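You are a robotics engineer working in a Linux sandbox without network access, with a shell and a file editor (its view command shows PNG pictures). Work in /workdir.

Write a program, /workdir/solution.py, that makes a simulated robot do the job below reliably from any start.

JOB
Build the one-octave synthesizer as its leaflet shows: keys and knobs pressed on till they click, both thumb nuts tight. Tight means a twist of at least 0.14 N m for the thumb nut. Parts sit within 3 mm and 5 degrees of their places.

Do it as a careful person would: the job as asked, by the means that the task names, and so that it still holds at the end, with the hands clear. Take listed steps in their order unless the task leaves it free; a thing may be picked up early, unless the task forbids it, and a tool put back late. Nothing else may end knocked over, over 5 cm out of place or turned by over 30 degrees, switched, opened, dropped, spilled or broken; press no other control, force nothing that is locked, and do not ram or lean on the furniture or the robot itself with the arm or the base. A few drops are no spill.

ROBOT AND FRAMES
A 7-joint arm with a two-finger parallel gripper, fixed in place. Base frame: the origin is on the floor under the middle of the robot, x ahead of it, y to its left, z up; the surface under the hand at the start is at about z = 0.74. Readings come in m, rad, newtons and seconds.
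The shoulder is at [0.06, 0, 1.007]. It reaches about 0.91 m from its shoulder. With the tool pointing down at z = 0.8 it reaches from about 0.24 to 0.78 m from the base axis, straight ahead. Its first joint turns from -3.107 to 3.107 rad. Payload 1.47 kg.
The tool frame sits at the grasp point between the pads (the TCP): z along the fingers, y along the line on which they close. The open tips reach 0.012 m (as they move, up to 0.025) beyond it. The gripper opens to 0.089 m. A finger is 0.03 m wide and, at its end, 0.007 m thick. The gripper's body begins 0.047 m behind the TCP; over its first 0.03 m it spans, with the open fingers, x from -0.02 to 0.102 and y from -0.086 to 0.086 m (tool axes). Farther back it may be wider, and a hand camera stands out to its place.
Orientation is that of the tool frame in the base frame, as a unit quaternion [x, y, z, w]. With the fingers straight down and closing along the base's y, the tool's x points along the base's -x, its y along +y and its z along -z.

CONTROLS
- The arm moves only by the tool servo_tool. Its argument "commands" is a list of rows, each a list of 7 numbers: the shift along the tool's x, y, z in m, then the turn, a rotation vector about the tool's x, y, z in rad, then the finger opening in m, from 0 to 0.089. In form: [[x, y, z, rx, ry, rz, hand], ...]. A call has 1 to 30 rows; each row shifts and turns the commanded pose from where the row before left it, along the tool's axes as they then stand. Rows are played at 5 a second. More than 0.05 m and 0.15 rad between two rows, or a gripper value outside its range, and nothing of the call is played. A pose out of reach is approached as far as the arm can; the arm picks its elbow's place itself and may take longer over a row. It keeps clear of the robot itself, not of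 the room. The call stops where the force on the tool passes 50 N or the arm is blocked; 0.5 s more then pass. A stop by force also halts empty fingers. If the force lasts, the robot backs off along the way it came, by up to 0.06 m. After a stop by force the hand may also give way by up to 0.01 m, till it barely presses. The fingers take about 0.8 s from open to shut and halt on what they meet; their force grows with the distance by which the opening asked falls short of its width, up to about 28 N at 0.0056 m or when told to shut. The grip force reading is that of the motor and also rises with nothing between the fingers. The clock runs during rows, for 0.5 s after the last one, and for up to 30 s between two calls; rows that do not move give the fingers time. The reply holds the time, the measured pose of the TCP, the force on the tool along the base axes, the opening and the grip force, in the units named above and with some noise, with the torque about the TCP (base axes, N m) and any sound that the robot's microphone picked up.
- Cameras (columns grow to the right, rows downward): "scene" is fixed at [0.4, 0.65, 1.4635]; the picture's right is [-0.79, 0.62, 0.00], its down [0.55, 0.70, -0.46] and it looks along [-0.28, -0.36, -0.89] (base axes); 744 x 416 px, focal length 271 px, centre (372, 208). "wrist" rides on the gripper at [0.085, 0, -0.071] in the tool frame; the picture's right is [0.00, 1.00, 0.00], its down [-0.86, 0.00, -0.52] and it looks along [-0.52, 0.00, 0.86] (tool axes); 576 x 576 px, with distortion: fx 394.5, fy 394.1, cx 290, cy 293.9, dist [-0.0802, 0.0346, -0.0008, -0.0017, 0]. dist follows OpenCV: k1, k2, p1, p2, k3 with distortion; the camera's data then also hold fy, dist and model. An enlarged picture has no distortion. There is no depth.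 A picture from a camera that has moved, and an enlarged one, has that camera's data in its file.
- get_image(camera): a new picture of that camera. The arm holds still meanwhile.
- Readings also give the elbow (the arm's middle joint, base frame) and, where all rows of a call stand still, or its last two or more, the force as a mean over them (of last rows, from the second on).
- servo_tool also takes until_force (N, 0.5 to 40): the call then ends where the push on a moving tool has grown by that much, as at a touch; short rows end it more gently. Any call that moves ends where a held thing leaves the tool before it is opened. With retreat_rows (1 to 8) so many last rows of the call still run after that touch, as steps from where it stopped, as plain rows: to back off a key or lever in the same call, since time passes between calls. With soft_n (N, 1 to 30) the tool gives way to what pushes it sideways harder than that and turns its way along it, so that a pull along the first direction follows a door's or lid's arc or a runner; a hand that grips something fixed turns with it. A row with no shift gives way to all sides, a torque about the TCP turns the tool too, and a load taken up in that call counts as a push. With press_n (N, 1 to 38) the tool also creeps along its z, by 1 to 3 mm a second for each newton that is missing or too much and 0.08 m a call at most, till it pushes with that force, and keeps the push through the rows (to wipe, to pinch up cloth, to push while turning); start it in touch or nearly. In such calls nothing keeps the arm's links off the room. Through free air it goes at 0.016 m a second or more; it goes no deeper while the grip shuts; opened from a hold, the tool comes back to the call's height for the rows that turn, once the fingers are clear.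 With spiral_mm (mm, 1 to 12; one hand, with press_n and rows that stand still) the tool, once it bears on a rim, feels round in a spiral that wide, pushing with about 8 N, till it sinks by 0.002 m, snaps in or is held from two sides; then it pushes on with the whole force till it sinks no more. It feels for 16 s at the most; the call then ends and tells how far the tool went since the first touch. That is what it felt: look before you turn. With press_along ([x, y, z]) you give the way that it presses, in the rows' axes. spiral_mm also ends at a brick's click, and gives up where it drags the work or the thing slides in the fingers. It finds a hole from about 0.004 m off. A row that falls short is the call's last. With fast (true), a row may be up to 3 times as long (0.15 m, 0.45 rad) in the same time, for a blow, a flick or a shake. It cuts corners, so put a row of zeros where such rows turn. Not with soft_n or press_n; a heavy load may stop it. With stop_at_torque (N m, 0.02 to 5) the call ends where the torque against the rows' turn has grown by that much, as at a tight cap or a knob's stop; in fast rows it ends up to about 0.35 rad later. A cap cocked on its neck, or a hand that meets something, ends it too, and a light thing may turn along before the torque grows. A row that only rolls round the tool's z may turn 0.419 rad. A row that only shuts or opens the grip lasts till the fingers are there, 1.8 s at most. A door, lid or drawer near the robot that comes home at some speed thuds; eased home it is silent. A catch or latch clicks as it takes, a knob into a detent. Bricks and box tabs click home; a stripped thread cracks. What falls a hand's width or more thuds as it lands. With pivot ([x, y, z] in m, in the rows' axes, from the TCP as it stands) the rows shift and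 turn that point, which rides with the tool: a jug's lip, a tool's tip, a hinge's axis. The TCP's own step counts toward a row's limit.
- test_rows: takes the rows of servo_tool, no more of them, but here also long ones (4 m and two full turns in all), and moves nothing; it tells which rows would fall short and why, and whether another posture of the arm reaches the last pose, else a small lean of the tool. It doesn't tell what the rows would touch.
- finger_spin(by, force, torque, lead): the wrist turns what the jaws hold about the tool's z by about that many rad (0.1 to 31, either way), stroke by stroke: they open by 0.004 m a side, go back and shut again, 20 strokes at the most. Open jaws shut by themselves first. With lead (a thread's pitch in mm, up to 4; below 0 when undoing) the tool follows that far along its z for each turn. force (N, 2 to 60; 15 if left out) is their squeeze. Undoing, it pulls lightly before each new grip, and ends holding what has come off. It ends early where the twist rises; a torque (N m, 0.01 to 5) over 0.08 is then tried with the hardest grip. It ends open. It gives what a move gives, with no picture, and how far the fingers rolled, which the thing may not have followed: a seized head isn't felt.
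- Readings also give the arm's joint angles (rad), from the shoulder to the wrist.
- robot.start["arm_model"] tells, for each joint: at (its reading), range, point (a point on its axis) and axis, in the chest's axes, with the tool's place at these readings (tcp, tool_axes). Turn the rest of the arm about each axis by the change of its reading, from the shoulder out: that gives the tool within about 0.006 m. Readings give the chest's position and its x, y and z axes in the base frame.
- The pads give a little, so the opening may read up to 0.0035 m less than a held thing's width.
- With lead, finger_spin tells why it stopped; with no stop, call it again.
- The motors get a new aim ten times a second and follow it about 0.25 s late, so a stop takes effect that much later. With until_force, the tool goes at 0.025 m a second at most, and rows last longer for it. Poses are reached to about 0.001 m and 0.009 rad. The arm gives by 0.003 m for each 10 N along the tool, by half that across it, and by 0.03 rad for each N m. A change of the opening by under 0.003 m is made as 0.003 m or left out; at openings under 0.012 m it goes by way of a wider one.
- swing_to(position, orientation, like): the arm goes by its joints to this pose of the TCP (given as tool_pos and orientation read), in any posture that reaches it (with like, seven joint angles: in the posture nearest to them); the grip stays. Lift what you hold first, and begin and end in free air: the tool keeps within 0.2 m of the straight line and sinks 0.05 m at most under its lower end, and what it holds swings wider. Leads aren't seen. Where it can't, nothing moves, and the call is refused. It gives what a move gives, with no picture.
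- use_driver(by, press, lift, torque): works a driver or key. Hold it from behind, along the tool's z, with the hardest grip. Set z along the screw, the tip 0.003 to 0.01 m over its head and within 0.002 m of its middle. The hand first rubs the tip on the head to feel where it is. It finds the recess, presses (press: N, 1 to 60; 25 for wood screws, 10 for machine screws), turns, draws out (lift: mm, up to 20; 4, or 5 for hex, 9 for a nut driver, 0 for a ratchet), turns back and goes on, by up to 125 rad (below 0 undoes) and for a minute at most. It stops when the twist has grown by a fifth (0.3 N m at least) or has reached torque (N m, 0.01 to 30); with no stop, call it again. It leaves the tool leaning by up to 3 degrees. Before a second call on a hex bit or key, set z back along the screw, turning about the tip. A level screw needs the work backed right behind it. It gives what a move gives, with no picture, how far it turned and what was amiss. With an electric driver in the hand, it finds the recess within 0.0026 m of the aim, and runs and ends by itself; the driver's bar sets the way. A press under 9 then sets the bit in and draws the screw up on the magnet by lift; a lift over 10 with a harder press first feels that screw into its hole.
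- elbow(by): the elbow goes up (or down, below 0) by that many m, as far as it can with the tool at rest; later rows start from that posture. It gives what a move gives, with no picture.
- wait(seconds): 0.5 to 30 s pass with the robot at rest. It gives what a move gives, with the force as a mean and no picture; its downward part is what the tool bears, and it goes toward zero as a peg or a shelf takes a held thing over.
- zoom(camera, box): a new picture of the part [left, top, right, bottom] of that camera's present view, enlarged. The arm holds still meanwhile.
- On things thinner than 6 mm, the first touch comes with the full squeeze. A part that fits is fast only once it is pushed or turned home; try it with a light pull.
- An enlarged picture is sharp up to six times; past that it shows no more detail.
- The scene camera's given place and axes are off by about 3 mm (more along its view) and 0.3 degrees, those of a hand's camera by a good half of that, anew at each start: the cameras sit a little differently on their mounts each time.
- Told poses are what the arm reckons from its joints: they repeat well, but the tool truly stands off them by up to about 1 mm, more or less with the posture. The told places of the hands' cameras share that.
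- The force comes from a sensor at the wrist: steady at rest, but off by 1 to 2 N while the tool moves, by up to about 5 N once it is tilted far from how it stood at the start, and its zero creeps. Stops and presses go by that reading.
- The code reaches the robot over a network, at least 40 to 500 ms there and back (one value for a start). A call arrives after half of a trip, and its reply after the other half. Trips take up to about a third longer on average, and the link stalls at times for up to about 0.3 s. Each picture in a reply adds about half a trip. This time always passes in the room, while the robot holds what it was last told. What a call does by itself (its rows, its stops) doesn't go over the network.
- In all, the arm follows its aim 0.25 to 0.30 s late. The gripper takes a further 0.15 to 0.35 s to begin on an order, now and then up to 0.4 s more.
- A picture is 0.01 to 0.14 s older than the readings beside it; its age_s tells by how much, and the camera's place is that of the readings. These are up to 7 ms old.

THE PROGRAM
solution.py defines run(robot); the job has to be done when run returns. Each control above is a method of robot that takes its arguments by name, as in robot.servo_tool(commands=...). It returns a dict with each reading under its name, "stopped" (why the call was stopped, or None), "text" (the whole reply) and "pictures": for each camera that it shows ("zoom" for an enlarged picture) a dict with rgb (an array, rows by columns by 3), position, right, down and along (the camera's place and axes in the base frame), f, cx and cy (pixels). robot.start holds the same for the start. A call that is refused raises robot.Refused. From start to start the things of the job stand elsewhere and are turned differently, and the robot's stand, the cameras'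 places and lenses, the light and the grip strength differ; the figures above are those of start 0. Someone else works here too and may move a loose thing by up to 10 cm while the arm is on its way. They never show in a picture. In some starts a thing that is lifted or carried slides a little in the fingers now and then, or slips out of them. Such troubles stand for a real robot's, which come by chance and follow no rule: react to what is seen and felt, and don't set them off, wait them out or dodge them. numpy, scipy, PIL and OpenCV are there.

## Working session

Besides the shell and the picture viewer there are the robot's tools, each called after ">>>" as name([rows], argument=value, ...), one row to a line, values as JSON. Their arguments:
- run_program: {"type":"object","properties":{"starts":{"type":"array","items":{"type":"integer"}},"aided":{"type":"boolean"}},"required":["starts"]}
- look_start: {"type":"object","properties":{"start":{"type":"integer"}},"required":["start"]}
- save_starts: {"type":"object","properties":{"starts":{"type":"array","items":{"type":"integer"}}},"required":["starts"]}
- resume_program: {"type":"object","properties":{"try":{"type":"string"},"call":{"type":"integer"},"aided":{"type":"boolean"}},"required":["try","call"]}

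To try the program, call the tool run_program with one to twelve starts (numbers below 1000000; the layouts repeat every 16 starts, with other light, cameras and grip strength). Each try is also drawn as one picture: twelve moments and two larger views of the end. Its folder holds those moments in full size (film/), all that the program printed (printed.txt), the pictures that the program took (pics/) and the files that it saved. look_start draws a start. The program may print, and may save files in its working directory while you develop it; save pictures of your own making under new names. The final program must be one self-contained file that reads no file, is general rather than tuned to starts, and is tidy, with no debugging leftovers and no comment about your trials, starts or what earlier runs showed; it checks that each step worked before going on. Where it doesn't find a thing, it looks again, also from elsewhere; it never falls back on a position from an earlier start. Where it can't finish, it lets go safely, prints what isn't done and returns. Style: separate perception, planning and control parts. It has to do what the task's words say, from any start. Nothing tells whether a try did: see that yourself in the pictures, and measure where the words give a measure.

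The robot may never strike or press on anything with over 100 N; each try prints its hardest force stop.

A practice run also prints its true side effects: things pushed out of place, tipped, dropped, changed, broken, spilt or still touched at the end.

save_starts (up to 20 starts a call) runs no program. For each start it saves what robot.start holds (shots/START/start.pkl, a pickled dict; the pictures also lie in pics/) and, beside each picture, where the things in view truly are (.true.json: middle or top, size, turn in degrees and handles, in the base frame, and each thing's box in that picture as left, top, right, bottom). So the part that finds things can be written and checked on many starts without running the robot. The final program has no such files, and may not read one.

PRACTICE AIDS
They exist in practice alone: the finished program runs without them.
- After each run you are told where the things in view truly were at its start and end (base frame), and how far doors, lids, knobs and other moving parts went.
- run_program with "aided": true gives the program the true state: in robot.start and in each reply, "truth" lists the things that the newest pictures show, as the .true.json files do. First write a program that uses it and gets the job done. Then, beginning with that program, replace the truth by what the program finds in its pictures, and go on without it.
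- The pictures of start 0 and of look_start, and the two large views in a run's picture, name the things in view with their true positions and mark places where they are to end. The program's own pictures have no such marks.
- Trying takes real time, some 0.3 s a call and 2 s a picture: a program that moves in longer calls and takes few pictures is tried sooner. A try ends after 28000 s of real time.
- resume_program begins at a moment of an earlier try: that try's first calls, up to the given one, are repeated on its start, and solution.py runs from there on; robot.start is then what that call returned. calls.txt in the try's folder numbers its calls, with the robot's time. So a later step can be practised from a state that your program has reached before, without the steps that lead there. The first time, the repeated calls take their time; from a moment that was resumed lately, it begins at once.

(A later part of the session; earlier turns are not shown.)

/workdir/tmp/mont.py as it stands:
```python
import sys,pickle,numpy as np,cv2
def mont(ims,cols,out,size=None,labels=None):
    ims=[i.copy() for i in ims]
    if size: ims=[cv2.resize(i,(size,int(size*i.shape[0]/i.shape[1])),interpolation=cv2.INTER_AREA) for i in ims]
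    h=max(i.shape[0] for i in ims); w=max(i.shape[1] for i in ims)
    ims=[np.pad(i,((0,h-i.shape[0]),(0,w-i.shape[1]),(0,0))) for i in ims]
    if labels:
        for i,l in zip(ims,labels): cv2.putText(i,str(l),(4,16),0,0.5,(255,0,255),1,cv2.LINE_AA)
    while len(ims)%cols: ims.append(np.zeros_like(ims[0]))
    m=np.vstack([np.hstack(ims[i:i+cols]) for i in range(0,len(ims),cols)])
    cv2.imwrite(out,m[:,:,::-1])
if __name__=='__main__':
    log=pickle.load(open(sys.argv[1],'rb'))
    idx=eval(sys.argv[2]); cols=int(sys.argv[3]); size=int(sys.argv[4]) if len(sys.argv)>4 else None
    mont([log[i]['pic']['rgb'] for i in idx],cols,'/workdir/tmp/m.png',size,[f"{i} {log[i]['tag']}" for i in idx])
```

>>> run_program(starts=[2024,2025,2026,2027,2028,2029,2030,2031,2032,2033,2034,2035])

```text
start 2024: the program ran to its end; ended at 1851 s after 1071 calls; force stops 0; side effects: none; picture: runs/044_start2024/film.png
truly, at the start (base frame, m): knob panel middle [0.554, 0.006, 0.746], turned -94.0 degrees; black piano key middle [0.433, -0.053, 0.746], turned -54.0 degrees; black piano key middle [0.349, 0.185, 0.746], turned 4.0 degrees; black piano key middle [0.411, -0.146, 0.746], turned 79.0 degrees; black piano key middle [0.311, -0.036, 0.746], turned -146.0 degrees; black piano key middle [0.42, 0.11, 0.746], turned -85.0 degrees; white cf piano key middle [0.571, 0.463, 0.749], turned -59.0 degrees; white dga piano key middle [0.461, 0.646, 0.749], turned 87.0 degrees; white eb piano key middle [0.39, 0.565, 0.749], turned 49.0 degrees; white cf piano key middle [0.507, 0.697, 0.749], turned 86.0 degrees; white dga piano key middle [0.424, 0.428, 0.749], turned -75.0 degrees; white dga piano key middle [0.608, 0.625, 0.749], turned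 91.0 degrees; white eb piano key middle [0.625, 0.54, 0.749], turned -99.0 degrees; white end piano key middle [0.331, 0.424, 0.749], turned 8.0 degrees; thumb nut middle [0.426, 0.491, 0.747], turned -81.0 degrees; thumb nut middle [0.505, -0.173, 0.747], turned -55.0 degrees
truly, at the end (base frame, m): knob panel middle [0.56, 0.259, 0.781], turned -91.0 degrees; black piano key middle [0.515, 0.259, 0.77], turned -91.0 degrees; black piano key middle [0.516, 0.329, 0.77], turned -91.0 degrees; black piano key middle [0.515, 0.235, 0.77], turned -90.0 degrees; black piano key middle [0.515, 0.212, 0.77], turned -90.0 degrees; black piano key middle [0.516, 0.306, 0.77], turned -90.0 degrees; white cf piano key middle [0.494, 0.341, 0.765], turned -91.0 degrees; white dga piano key middle [0.493, 0.224, 0.765], turned -91.0 degrees; white eb piano key middle [0.494, 0.294, 0.765], turned -90.0 degrees; white cf piano key middle [0.494, 0.271, 0.765], turned -91.0 degrees; white dga piano key middle [0.494, 0.318, 0.765], turned -91.0 degrees; white dga piano key middle [0.493, 0.247, 0.765], turned -91.0 degrees; white eb piano key middle [0.493, 0.2, 0.765], turned -90.0 degrees; white end piano key middle [0.493, 0.177, 0.765], turned -90.0 degrees; thumb nut middle [0.567, 0.365, 0.794], turned -177.0 degrees; thumb nut middle [0.565, 0.152, 0.794], turned -62.0 degrees
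black key 1: the black key isn't where it was seen
The synthesizer is built.

start 2025: the program ran to its end; ended at 1776 s after 1012 calls; force stops 0; side effects: none; picture: runs/044_start2025/film.png
truly, at the start (base frame, m): knob panel middle [0.638, 0.093, 0.746], turned -44.0 degrees; black piano key middle [0.422, 0.079, 0.746], turned -129.0 degrees; black piano key middle [0.532, -0.013, 0.746], turned -88.0 degrees; black piano key middle [0.808, 0.266, 0.746], turned 93.0 degrees; black piano key middle [0.736, 0.197, 0.746], turned -55.0 degrees; black piano key middle [0.613, -0.075, 0.746], turned 59.0 degrees; white cf piano key middle [0.284, 0.474, 0.749], turned -43.0 degrees; white dga piano key middle [0.284, 0.182, 0.749], turned -130.0 degrees; white eb piano key middle [0.199, 0.305, 0.749], turned 75.0 degrees; white cf piano key middle [0.146, 0.443, 0.749], turned -39.0 degrees; white dga piano key middle [0.24, 0.615, 0.749], turned 112.0 degrees; white dga piano key middle [0.338, 0.44, 0.749], turned 127.0 degrees; white eb piano key middle [0.278, 0.542, 0.749], turned -46.0 degrees; white end piano key middle [0.095, 0.518, 0.749], turned -5.0 degrees; thumb nut middle [0.322, 0.241, 0.747], turned -95.0 degrees; thumb nut middle [0.408, 0.032, 0.747], turned -28.0 degrees
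truly, at the end (base frame, m): knob panel middle [0.461, 0.333, 0.781], turned -45.0 degrees; black piano key middle [0.379, 0.351, 0.77], turned -45.0 degrees; black piano key middle [0.396, 0.335, 0.77], turned -45.0 degrees; black piano key middle [0.462, 0.268, 0.77], turned -45.0 degrees; black piano key middle [0.446, 0.285, 0.77], turned -46.0 degrees; black piano key middle [0.429, 0.301, 0.77], turned -45.0 degrees; white cf piano key middle [0.356, 0.344, 0.765], turned -45.0 degrees; white dga piano key middle [0.422, 0.278, 0.765], turned -45.0 degrees; white eb piano key middle [0.389, 0.311, 0.765], turned -45.0 degrees; white cf piano key middle [0.405, 0.294, 0.765], turned -46.0 degrees; white dga piano key middle [0.438, 0.261, 0.765], turned -45.0 degrees; white dga piano key middle [0.372, 0.328, 0.765], turned -45.0 degrees; white eb piano key middle [0.455, 0.244, 0.765], turned -45.0 degrees; white end piano key middle [0.471, 0.228, 0.765], turned -45.0 degrees; thumb nut middle [0.39, 0.413, 0.794], turned -116.0 degrees; thumb nut middle [0.54, 0.261, 0.794], turned -17.0 degrees
The synthesizer is built.

start 2026: the program ran to its end; ended at 1971 s after 1186 calls; force stops 0; side effects: none; picture: runs/044_start2026/film.png
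truly, at the start (base frame, m): knob panel middle [0.659, 0.104, 0.746], turned 68.0 degrees; black piano key middle [0.471, 0.432, 0.746], turned 83.0 degrees; black piano key middle [0.691, -0.032, 0.746], turned 138.0 degrees; black piano key middle [0.791, -0.017, 0.746], turned 158.0 degrees; black piano key middle [0.736, -0.113, 0.746], turned 134.0 degrees; black piano key middle [0.555, -0.09, 0.746], turned 63.0 degrees; white cf piano key middle [0.357, 0.419, 0.749], turned -42.0 degrees; white dga piano key middle [0.253, 0.415, 0.749], turned -36.0 degrees; white eb piano key middle [0.242, 0.273, 0.749], turned 63.0 degrees; white cf piano key middle [0.287, 0.661, 0.749], turned -45.0 degrees; white dga piano key middle [0.406, 0.649, 0.749], turned -27.0 degrees; white dga piano key middle [0.227, 0.545, 0.749], turned 3.0 degrees; white eb piano key middle [0.142, 0.458, 0.749], turned -10.0 degrees; white end piano key middle [0.404, 0.524, 0.749], turned -135.0 degrees; thumb nut middle [0.337, 0.19, 0.747], turned -58.0 degrees; thumb nut middle [0.5, 0.006, 0.747], turned -88.0 degrees
truly, at the end (base frame, m): knob panel middle [0.496, 0.297, 0.781], turned -45.0 degrees; black piano key middle [0.481, 0.249, 0.77], turned -45.0 degrees; black piano key middle [0.497, 0.233, 0.77], turned -45.0 degrees; black piano key middle [0.431, 0.299, 0.77], turned -46.0 degrees; black piano key middle [0.464, 0.266, 0.77], turned -45.0 degrees; black piano key middle [0.414, 0.316, 0.77], turned -45.0 degrees; white cf piano key middle [0.391, 0.309, 0.765], turned -45.0 degrees; white dga piano key middle [0.407, 0.292, 0.765], turned -45.0 degrees; white eb piano key middle [0.424, 0.276, 0.765], turned -45.0 degrees; white cf piano key middle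 [0.441, 0.259, 0.765], turned -45.0 degrees; white dga piano key middle [0.474, 0.226, 0.765], turned -45.0 degrees; white dga piano key middle [0.457, 0.242, 0.765], turned -45.0 degrees; white eb piano key middle [0.49, 0.209, 0.765], turned -45.0 degrees; white end piano key middle [0.507, 0.192, 0.765], turned -45.0 degrees; thumb nut middle [0.425, 0.377, 0.794], turned -72.0 degrees; thumb nut middle [0.575, 0.226, 0.794], turned -65.0 degrees
black key 2: the black key slipped out of the fingers
white key 8 (C): the END key slipped out of the fingers
white key 8 (C): there is no free way
The synthesizer is built.

start 2027: the program ran to its end; ended at 2140 s after 1053 calls; force stops 0; side effects: none; picture: runs/044_start2027/film.png
truly, at the start (base frame, m): knob panel middle [0.634, 0.075, 0.746], turned 131.0 degrees; black piano key middle [0.407, 0.104, 0.746], turned 159.0 degrees; black piano key middle [0.508, 0.111, 0.746], turned -126.0 degrees; black piano key middle [0.605, 0.21, 0.746], turned 75.0 degrees; black piano key middle [0.821, 0.125, 0.746], turned 105.0 degrees; black piano key middle [0.692, 0.13, 0.746], turned -142.0 degrees; white cf piano key middle [0.307, 0.483, 0.749], turned -41.0 degrees; white dga piano key middle [0.19, 0.439, 0.749], turned -47.0 degrees; white eb piano key middle [0.289, 0.221, 0.749], turned -163.0 degrees; white cf piano key middle [0.111, 0.476, 0.749], turned 105.0 degrees; white dga piano key middle [0.219, 0.643, 0.749], turned 90.0 degrees; white dga piano key middle [0.351, 0.452, 0.749], turned -37.0 degrees; white eb piano key middle [0.287, 0.564, 0.749], turned 164.0 degrees; white end piano key middle [0.193, 0.381, 0.749], turned -45.0 degrees; thumb nut middle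 [0.105, 0.359, 0.747], turned 75.0 degrees; thumb nut middle [0.279, 0.393, 0.747], turned 120.0 degrees
truly, at the end (base frame, m): knob panel middle [0.46, 0.332, 0.781], turned -45.0 degrees; black piano key middle [0.379, 0.35, 0.77], turned -45.0 degrees; black piano key middle [0.395, 0.334, 0.77], turned -45.0 degrees; black piano key middle [0.445, 0.284, 0.77], turned -45.0 degrees; black piano key middle [0.462, 0.267, 0.77], turned -45.0 degrees; black piano key middle [0.428, 0.301, 0.77], turned -45.0 degrees; white cf piano key middle [0.355, 0.343, 0.765], turned -45.0 degrees; white dga piano key middle [0.421, 0.277, 0.765], turned -45.0 degrees; white eb piano key middle [0.388, 0.31, 0.765], turned -45.0 degrees; white cf piano key middle [0.405, 0.294, 0.765], turned -45.0 degrees; white dga piano key middle [0.438, 0.26, 0.765], turned -45.0 degrees; white dga piano key middle [0.371, 0.327, 0.765], turned -45.0 degrees; white eb piano key middle [0.455, 0.244, 0.765], turned -45.0 degrees; white end piano key middle [0.471, 0.227, 0.765], turned -45.0 degrees; thumb nut middle [0.54, 0.261, 0.794], turned -7.0 degrees; thumb nut middle [0.389, 0.412, 0.794], turned 72.0 degrees
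The synthesizer is built.

start 2028: the program ran to its end; ended at 1942 s after 1016 calls; force stops 0; side effects: none; picture: runs/044_start2028/film.png
truly, at the start (base frame, m): knob panel middle [0.489, -0.28, 0.746], turned -99.0 degrees; black piano key middle [0.3, -0.135, 0.754], turned -89.0 degrees; black piano key middle [0.313, -0.054, 0.746], turned 136.0 degrees; black piano key middle [0.364, -0.352, 0.746], turned -96.0 degrees; black piano key middle [0.688, -0.303, 0.746], turned -78.0 degrees; black piano key middle [0.312, -0.455, 0.746], turned -168.0 degrees; white cf piano key middle [0.376, 0.335, 0.749], turned -177.0 degrees; white dga piano key middle [0.306, 0.108, 0.749], turned 20.0 degrees; white eb piano key middle [0.356, 0.227, 0.749], turned -111.0 degrees; white cf piano key middle [0.499, 0.317, 0.749], turned -55.0 degrees; white dga piano key middle [0.47, 0.413, 0.749], turned -118.0 degrees; white dga piano key middle [0.497, 0.192, 0.749], turned -79.0 degrees; white eb piano key middle [0.683, 0.351, 0.749], turned 0.0 degrees; white end piano key middle [0.273, 0.344, 0.749], turned 2.0 degrees; thumb nut middle [0.355, -0.27, 0.747], turned 164.0 degrees; thumb nut middle [0.59, -0.14, 0.747], turned -14.0 degrees
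truly, at the end (base frame, m): knob panel middle [0.509, 0.01, 0.781], turned -90.0 degrees; black piano key middle [0.465, 0.08, 0.77], turned -90.0 degrees; black piano key middle [0.465, -0.014, 0.77], turned -91.0 degrees; black piano key middle [0.465, 0.057, 0.77], turned -90.0 degrees; black piano key middle [0.465, -0.037, 0.77], turned -90.0 degrees; black piano key middle [0.465, 0.01, 0.77], turned -90.0 degrees; white cf piano key middle [0.443, 0.022, 0.765], turned -90.0 degrees; white dga piano key middle [0.443, 0.069, 0.765], turned -90.0 degrees; white eb piano key middle [0.443, 0.045, 0.765], turned -90.0 degrees; white cf piano key middle [0.443, 0.092, 0.765], turned -90.0 degrees; white dga piano key middle [0.443, -0.025, 0.765], turned -90.0 degrees; white dga piano key middle [0.443, -0.002, 0.765], turned -90.0 degrees; white eb piano key middle [0.443, -0.049, 0.765], turned -90.0 degrees; white end piano key middle [0.443, -0.072, 0.765], turned -90.0 degrees; thumb nut middle [0.515, -0.097, 0.794], turned 166.0 degrees; thumb nut middle [0.516, 0.116, 0.794], turned -18.0 degrees
black key 5: the fingers didn't get the black key
The synthesizer is built.

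start 2029: the program ran to its end; ended at 1687 s after 1016 calls; force stops 0; side effects: none; picture: runs/044_start2029/film.png
truly, at the start (base frame, m): knob panel middle [0.772, 0.148, 0.746], turned -145.0 degrees; black piano key middle [0.552, 0.259, 0.746], turned -35.0 degrees; black piano key middle [0.375, 0.207, 0.746], turned -61.0 degrees; black piano key middle [0.655, 0.328, 0.746], turned 55.0 degrees; black piano key middle [0.257, 0.32, 0.746], turned -60.0 degrees; black piano key middle [0.63, 0.225, 0.746], turned 173.0 degrees; white cf piano key middle [0.045, 0.496, 0.749], turned 47.0 degrees; white dga piano key middle [0.127, 0.537, 0.749], turned -45.0 degrees; white eb piano key middle [0.103, 0.659, 0.749], turned 143.0 degrees; white cf piano key middle [0.107, 0.575, 0.749], turned -44.0 degrees; white dga piano key middle [0.2, 0.676, 0.749], turned -38.0 degrees; white dga piano key middle [0.343, 0.585, 0.749], turned 132.0 degrees; white eb piano key middle [0.268, 0.676, 0.749], turned -46.0 degrees; white end piano key middle [0.212, 0.546, 0.749], turned -39.0 degrees; thumb nut middle [0.539, 0.326, 0.747], turned 111.0 degrees; red knob middle [0.411, 0.145, 0.749], turned -142.0 degrees
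truly, at the end (base frame, m): knob panel middle [0.425, 0.438, 0.781], turned -46.0 degrees; black piano key middle [0.393, 0.406, 0.77], turned -46.0 degrees; black piano key middle [0.36, 0.44, 0.77], turned -45.0 degrees; black piano key middle [0.426, 0.373, 0.77], turned -46.0 degrees; black piano key middle [0.344, 0.457, 0.77], turned -46.0 degrees; black piano key middle [0.41, 0.39, 0.77], turned -46.0 degrees; white cf piano key middle [0.369, 0.4, 0.765], turned -46.0 degrees; white dga piano key middle [0.386, 0.383, 0.765], turned -46.0 degrees; white eb piano key middle [0.419, 0.349, 0.765], turned -46.0 degrees; white cf piano key middle [0.32, 0.45, 0.765], turned -45.0 degrees; white dga piano key middle [0.402, 0.366, 0.765], turned -45.0 degrees; white dga piano key middle [0.337, 0.433, 0.765], turned -46.0 degrees; white eb piano key middle [0.353, 0.416, 0.765], turned -45.0 degrees; white end piano key middle [0.435, 0.332, 0.765], turned -46.0 degrees; thumb nut middle [0.504, 0.366, 0.794], turned -24.0 degrees; thumb nut middle [0.355, 0.518, 0.794], turned 155.0 degrees
The synthesizer is built.

start 2030: the program ran to its end; ended at 1993 s after 1143 calls; force stops 0; side effects: none; picture: runs/044_start2030/film.png
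truly, at the start (base frame, m): knob panel middle [0.46, -0.365, 0.746], turned -90.0 degrees; black piano key middle [0.302, -0.245, 0.746], turned 152.0 degrees; black piano key middle [0.376, -0.377, 0.746], turned -127.0 degrees; black piano key middle [0.301, -0.434, 0.746], turned 6.0 degrees; black piano key middle [0.59, -0.396, 0.746], turned -104.0 degrees; black piano key middle [0.452, -0.525, 0.746], turned -52.0 degrees; white cf piano key middle [0.523, 0.104, 0.749], turned 13.0 degrees; white dga piano key middle [0.429, 0.126, 0.749], turned -29.0 degrees; white eb piano key middle [0.32, -0.081, 0.749], turned 24.0 degrees; white cf piano key middle [0.335, 0.247, 0.749], turned -90.0 degrees; white dga piano key middle [0.435, 0.314, 0.749], turned -111.0 degrees; white dga piano key middle [0.6, 0.031, 0.749], turned 3.0 degrees; white eb piano key middle [0.502, 0.222, 0.749], turned -103.0 degrees; white end piano key middle [0.314, 0.159, 0.749], turned 151.0 degrees; thumb nut middle [0.532, -0.281, 0.747], turned -65.0 degrees; thumb nut middle [0.604, -0.093, 0.747], turned -131.0 degrees
truly, at the end (base frame, m): knob panel middle [0.511, -0.09, 0.781], turned -90.0 degrees; black piano key middle [0.466, -0.113, 0.77], turned -90.0 degrees; black piano key middle [0.466, -0.019, 0.77], turned -90.0 degrees; black piano key middle [0.466, -0.09, 0.77], turned -90.0 degrees; black piano key middle [0.466, -0.043, 0.77], turned -90.0 degrees; black piano key middle [0.466, -0.137, 0.77], turned -90.0 degrees; white cf piano key middle [0.444, -0.008, 0.765], turned -90.0 degrees; white dga piano key middle [0.444, -0.102, 0.765], turned -90.0 degrees; white eb piano key middle [0.444, -0.055, 0.765], turned -90.0 degrees; white cf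 piano key middle [0.444, -0.078, 0.765], turned -90.0 degrees; white dga piano key middle [0.444, -0.125, 0.765], turned -90.0 degrees; white dga piano key middle [0.444, -0.031, 0.765], turned -90.0 degrees; white eb piano key middle [0.444, -0.149, 0.765], turned -90.0 degrees; white end piano key middle [0.444, -0.172, 0.765], turned -90.0 degrees; thumb nut middle [0.517, -0.196, 0.794], turned -69.0 degrees; thumb nut middle [0.517, 0.017, 0.794], turned -168.0 degrees
black key 1: the black key isn't where it was seen
black key 5: there is no free way
black key 5: the black key slipped out of the fingers
panel: the panel slipped out of the fingers
The synthesizer is built.

start 2031: the program ran to its end; ended at 1970 s after 1092 calls; force stops 0; side effects: none; picture: runs/044_start2031/film.png
truly, at the start (base frame, m): knob panel middle [0.583, 0.209, 0.746], turned -45.0 degrees; black piano key middle [0.586, 0.306, 0.746], turned 38.0 degrees; black piano key middle [0.532, 0.128, 0.746], turned 37.0 degrees; black piano key middle [0.472, 0.089, 0.746], turned 26.0 degrees; black piano key middle [0.785, 0.122, 0.746], turned -105.0 degrees; black piano key middle [0.597, 0.027, 0.746], turned 29.0 degrees; white cf piano key middle [0.041, 0.612, 0.749], turned 130.0 degrees; white dga piano key middle [0.147, 0.739, 0.749], turned 142.0 degrees; white eb piano key middle [0.195, 0.383, 0.749], turned 15.0 degrees; white cf piano key middle [0.079, 0.577, 0.749], turned -38.0 degrees; white dga piano key middle [0.29, 0.529, 0.749], turned 121.0 degrees; white dga piano key middle [0.37, 0.601, 0.749], turned -146.0 degrees; white eb piano key middle [0.249, 0.67, 0.749], turned -75.0 degrees; white end piano key middle [0.14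, 0.506, 0.749], turned 6.0 degrees; thumb nut middle [0.428, 0.16, 0.747], turned -87.0 degrees; thumb nut middle [0.445, 0.224, 0.747], turned 94.0 degrees
truly, at the end (base frame, m): knob panel middle [0.426, 0.438, 0.781], turned -45.0 degrees; black piano key middle [0.427, 0.374, 0.77], turned -46.0 degrees; black piano key middle [0.344, 0.457, 0.77], turned -46.0 degrees; black piano key middle [0.361, 0.441, 0.77], turned -45.0 degrees; black piano key middle [0.41, 0.391, 0.77], turned -45.0 degrees; black piano key middle [0.394, 0.407, 0.77], turned -45.0 degrees; white cf piano key middle [0.37, 0.4, 0.765], turned -45.0 degrees; white dga piano key middle [0.403, 0.367, 0.765], turned -46.0 degrees; white eb piano key middle [0.353, 0.417, 0.765], turned -45.0 degrees; white cf piano key middle [0.32, 0.45, 0.765], turned -45.0 degrees; white dga piano key middle [0.387, 0.384, 0.765], turned -45.0 degrees; white dga piano key middle [0.337, 0.434, 0.765], turned -45.0 degrees; white eb piano key middle [0.42, 0.35, 0.765], turned -45.0 degrees; white end piano key middle [0.436, 0.334, 0.765], turned -45.0 degrees; thumb nut middle [0.505, 0.367, 0.794], turned -104.0 degrees; thumb nut middle [0.355, 0.519, 0.794], turned 84.0 degrees
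blue knob: the blue knob isn't where it was seen
blue knob: the blue knob isn't where it was seen
The synthesizer is built.

start 2032: the program ran to its end; ended at 1765 s after 1045 calls; force stops 0; side effects: none; picture: runs/044_start2032/film.png
truly, at the start (base frame, m): knob panel middle [0.607, 0.066, 0.746], turned -45.0 degrees; black piano key middle [0.47, 0.176, 0.746], turned 155.0 degrees; black piano key middle [0.521, 0.247, 0.746], turned -167.0 degrees; black piano key middle [0.554, 0.316, 0.746], turned -115.0 degrees; black piano key middle [0.768, 0.143, 0.746], turned 33.0 degrees; black piano key middle [0.348, 0.176, 0.746], turned -66.0 degrees; white cf piano key middle [0.062, 0.656, 0.749], turned -86.0 degrees; white dga piano key middle [0.071, 0.537, 0.749], turned 149.0 degrees; white eb piano key middle [0.188, 0.439, 0.749], turned -56.0 degrees; white cf piano key middle [-0.038, 0.544, 0.749], turned -50.0 degrees; white dga piano key middle [0.169, 0.725, 0.749], turned 49.0 degrees; white dga piano key middle [0.333, 0.592, 0.749], turned -160.0 degrees; white eb piano key middle [0.249, 0.668, 0.749], turned -51.0 degrees; white end piano key middle [0.111, 0.474, 0.749], turned -65.0 degrees; thumb nut middle [0.205, 0.294, 0.747], turned -45.0 degrees; thumb nut middle [0.182, 0.538, 0.747], turned -133.0 degrees
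truly, at the end (base frame, m): knob panel middle [0.391, 0.402, 0.781], turned -46.0 degrees; black piano key middle [0.375, 0.355, 0.77], turned -45.0 degrees; black piano key middle [0.326, 0.405, 0.77], turned -46.0 degrees; black piano key middle [0.359, 0.372, 0.77], turned -45.0 degrees; black piano key middle [0.392, 0.338, 0.77], turned -45.0 degrees; black piano key middle [0.309, 0.422, 0.77], turned -45.0 degrees; white cf piano key middle [0.285, 0.415, 0.765], turned -45.0 degrees; white dga piano key middle [0.351, 0.348, 0.765], turned -45.0 degrees; white eb piano key middle [0.318, 0.381, 0.765], turned -45.0 degrees; white cf piano key middle [0.335, 0.365, 0.765], turned -45.0 degrees; white dga piano key middle [0.368, 0.331, 0.765], turned -46.0 degrees; white dga piano key middle [0.302, 0.398, 0.765], turned -45.0 degrees; white eb piano key middle [0.384, 0.315, 0.765], turned -46.0 degrees; white end piano key middle [0.401, 0.298, 0.765], turned -46.0 degrees; thumb nut middle [0.32, 0.483, 0.794], turned -96.0 degrees; thumb nut middle [0.469, 0.332, 0.794], turned 148.0 degrees
The synthesizer is built.

start 2033: the program ran to its end; ended at 1880 s after 1053 calls; force stops 0; side effects: none; picture: runs/044_start2033/film.png
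truly, at the start (base frame, m): knob panel middle [0.735, -0.035, 0.746], turned 115.0 degrees; black piano key middle [0.636, -0.094, 0.746], turned 57.0 degrees; black piano key middle [0.563, -0.035, 0.746], turned -45.0 degrees; black piano key middle [0.604, 0.315, 0.746], turned 77.0 degrees; black piano key middle [0.372, 0.141, 0.746], turned -29.0 degrees; black piano key middle [0.508, 0.038, 0.746], turned 117.0 degrees; white cf piano key middle [0.48, 0.557, 0.749], turned -40.0 degrees; white dga piano key middle [0.202, 0.401, 0.749], turned -44.0 degrees; white eb piano key middle [0.257, 0.226, 0.749], turned -131.0 degrees; white cf piano key middle [0.118, 0.423, 0.749], turned 95.0 degrees; white dga piano key middle [0.323, 0.544, 0.749], turned -25.0 degrees; white dga piano key middle [0.308, 0.341, 0.749], turned -42.0 degrees; white eb piano key middle [0.19, 0.593, 0.749], turned -40.0 degrees; white end piano key middle [0.261, 0.391, 0.749], turned -52.0 degrees; thumb nut middle [0.668, 0.261, 0.747], turned -157.0 degrees; thumb nut middle [0.545, 0.379, 0.747], turned 178.0 degrees
truly, at the end (base frame, m): knob panel middle [0.496, 0.297, 0.781], turned -45.0 degrees; black piano key middle [0.481, 0.249, 0.77], turned -45.0 degrees; black piano key middle [0.464, 0.265, 0.77], turned -46.0 degrees; black piano key middle [0.497, 0.232, 0.77], turned -46.0 degrees; black piano key middle [0.414, 0.315, 0.77], turned -45.0 degrees; black piano key middle [0.431, 0.299, 0.77], turned -45.0 degrees; white cf piano key middle [0.391, 0.308, 0.765], turned -45.0 degrees; white dga piano key middle [0.457, 0.242, 0.765], turned -45.0 degrees; white eb piano key middle [0.424, 0.275, 0.765], turned -45.0 degrees; white cf piano key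 middle [0.44, 0.258, 0.765], turned -45.0 degrees; white dga piano key middle [0.473, 0.225, 0.765], turned -45.0 degrees; white dga piano key middle [0.407, 0.292, 0.765], turned -45.0 degrees; white eb piano key middle [0.49, 0.208, 0.765], turned -45.0 degrees; white end piano key middle [0.507, 0.192, 0.765], turned -45.0 degrees; thumb nut middle [0.575, 0.226, 0.794], turned -142.0 degrees; thumb nut middle [0.425, 0.377, 0.794], turned -171.0 degrees
The synthesizer is built.

start 2034: the program ran to its end; ended at 1867 s after 1082 calls; force stops 0; side effects: none; picture: runs/044_start2034/film.png
truly, at the start (base frame, m): knob panel middle [0.654, 0.128, 0.746], turned -48.0 degrees; black piano key middle [0.838, -0.001, 0.746], turned -48.0 degrees; black piano key middle [0.435, 0.163, 0.746], turned -50.0 degrees; black piano key middle [0.87, 0.218, 0.746], turned 36.0 degrees; black piano key middle [0.608, 0.001, 0.746], turned 65.0 degrees; black piano key middle [0.512, 0.04, 0.746], turned 22.0 degrees; white cf piano key middle [0.397, 0.542, 0.749], turned -23.0 degrees; white dga piano key middle [0.256, 0.505, 0.749], turned -47.0 degrees; white eb piano key middle [0.265, 0.366, 0.749], turned -46.0 degrees; white cf piano key middle [0.08, 0.492, 0.749], turned -77.0 degrees; white dga piano key middle [0.271, 0.587, 0.749], turned -41.0 degrees; white dga piano key middle [0.561, 0.399, 0.749], turned -126.0 degrees; white eb piano key middle [0.254, 0.671, 0.749], turned -45.0 degrees; white end piano key middle [0.257, 0.437, 0.749], turned -39.0 degrees; thumb nut middle [0.373, 0.25, 0.747], turned 139.0 degrees; thumb nut middle [0.276, 0.285, 0.747], turned -86.0 degrees
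truly, at the end (base frame, m): knob panel middle [0.496, 0.368, 0.781], turned -45.0 degrees; black piano key middle [0.481, 0.32, 0.77], turned -45.0 degrees; black piano key middle [0.414, 0.386, 0.77], turned -46.0 degrees; black piano key middle [0.497, 0.303, 0.77], turned -45.0 degrees; black piano key middle [0.464, 0.336, 0.77], turned -45.0 degrees; black piano key middle [0.431, 0.37, 0.77], turned -46.0 degrees; white cf piano key middle [0.391, 0.379, 0.765], turned -45.0 degrees; white dga piano key middle [0.407, 0.363, 0.765], turned -45.0 degrees; white eb piano key middle [0.424, 0.346, 0.765], turned -45.0 degrees; white cf piano key middle [0.44, 0.329, 0.765], turned -45.0 degrees; white dga piano key middle [0.457, 0.313, 0.765], turned -45.0 degrees; white dga piano key middle [0.474, 0.296, 0.765], turned -46.0 degrees; white eb piano key middle [0.49, 0.279, 0.765], turned -45.0 degrees; white end piano key middle [0.507, 0.263, 0.765], turned -45.0 degrees; thumb nut middle [0.425, 0.448, 0.794], turned 123.0 degrees; thumb nut middle [0.575, 0.296, 0.794], turned -132.0 degrees
black key 4: the fingers didn't get the black key
The synthesizer is built.

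start 2035: the program ran to its end; ended at 1961 s after 1041 calls; force stops 0; side effects: none; picture: runs/044_start2035/film.png
truly, at the start (base frame, m): knob panel middle [0.58, 0.166, 0.746], turned -49.0 degrees; black piano key middle [0.262, 0.3, 0.746], turned 31.0 degrees; black piano key middle [0.569, 0.037, 0.746], turned 114.0 degrees; black piano key middle [0.809, 0.278, 0.746], turned -123.0 degrees; black piano key middle [0.703, 0.194, 0.746], turned -131.0 degrees; black piano key middle [0.708, 0.027, 0.746], turned -43.0 degrees; white cf piano key middle [0.336, 0.591, 0.749], turned -46.0 degrees; white dga piano key middle [0.135, 0.569, 0.749], turned -109.0 degrees; white eb piano key middle [0.221, 0.705, 0.749], turned -45.0 degrees; white cf piano key middle [0.055, 0.494, 0.749], turned -132.0 degrees; white dga piano key middle [0.292, 0.713, 0.749], turned -39.0 degrees; white dga piano key middle [0.373, 0.542, 0.749], turned -48.0 degrees; white eb piano key middle [0.301, 0.638, 0.749], turned -39.0 degrees; white end piano key middle [0.166, 0.427, 0.749], turned 153.0 degrees; thumb nut middle [0.407, 0.177, 0.747], turned -36.0 degrees; thumb nut middle [0.338, 0.223, 0.747], turned 161.0 degrees
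truly, at the end (base frame, m): knob panel middle [0.459, 0.402, 0.781], turned -45.0 degrees; black piano key middle [0.378, 0.42, 0.77], turned -44.0 degrees; black piano key middle [0.428, 0.37, 0.77], turned -45.0 degrees; black piano key middle [0.444, 0.354, 0.77], turned -45.0 degrees; black piano key middle [0.394, 0.404, 0.77], turned -45.0 degrees; black piano key middle [0.461, 0.337, 0.77], turned -45.0 degrees; white cf piano key middle [0.354, 0.413, 0.765], turned -45.0 degrees; white dga piano key middle [0.421, 0.347, 0.765], turned -44.0 degrees; white eb piano key middle [0.454, 0.314, 0.765], turned -45.0 degrees; white cf piano key middle [0.404, 0.363, 0.765], turned -45.0 degrees; white dga piano key middle [0.438, 0.33, 0.765], turned -45.0 degrees; white dga piano key middle [0.371, 0.396, 0.765], turned -45.0 degrees; white eb piano key middle [0.387, 0.38, 0.765], turned -45.0 degrees; white end piano key middle [0.471, 0.297, 0.765], turned -45.0 degrees; thumb nut middle [0.539, 0.332, 0.794], turned -50.0 degrees; thumb nut middle [0.388, 0.482, 0.794], turned 141.0 degrees
black key 1: the black key slipped out of the fingers
The synthesizer is built.
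```

```bash
cd /workdir && cat tmp/end.py && python3 tmp/end.py 044
```

```text
"""end.py RUNNO : last wrist picture of each start"""
import sys,glob,os,cv2; sys.path.insert(0,'/workdir/tmp')
from mont import mont
ims=[];labs=[]
for no in sys.argv[1:]:
  for r in sorted(glob.glob(f'/workdir/runs/{no}_*')):
    fs=sorted(glob.glob(r+'/pics/*_wrist.png'),key=lambda f:int(os.path.basename(f).split('_')[0]))
    ims.append(cv2.imread(fs[-2])[50:380,0:370,::-1].copy()); labs.append(r.split('start')[-1])
mont(ims,4,'/workdir/tmp/m.png',None,labs)
```

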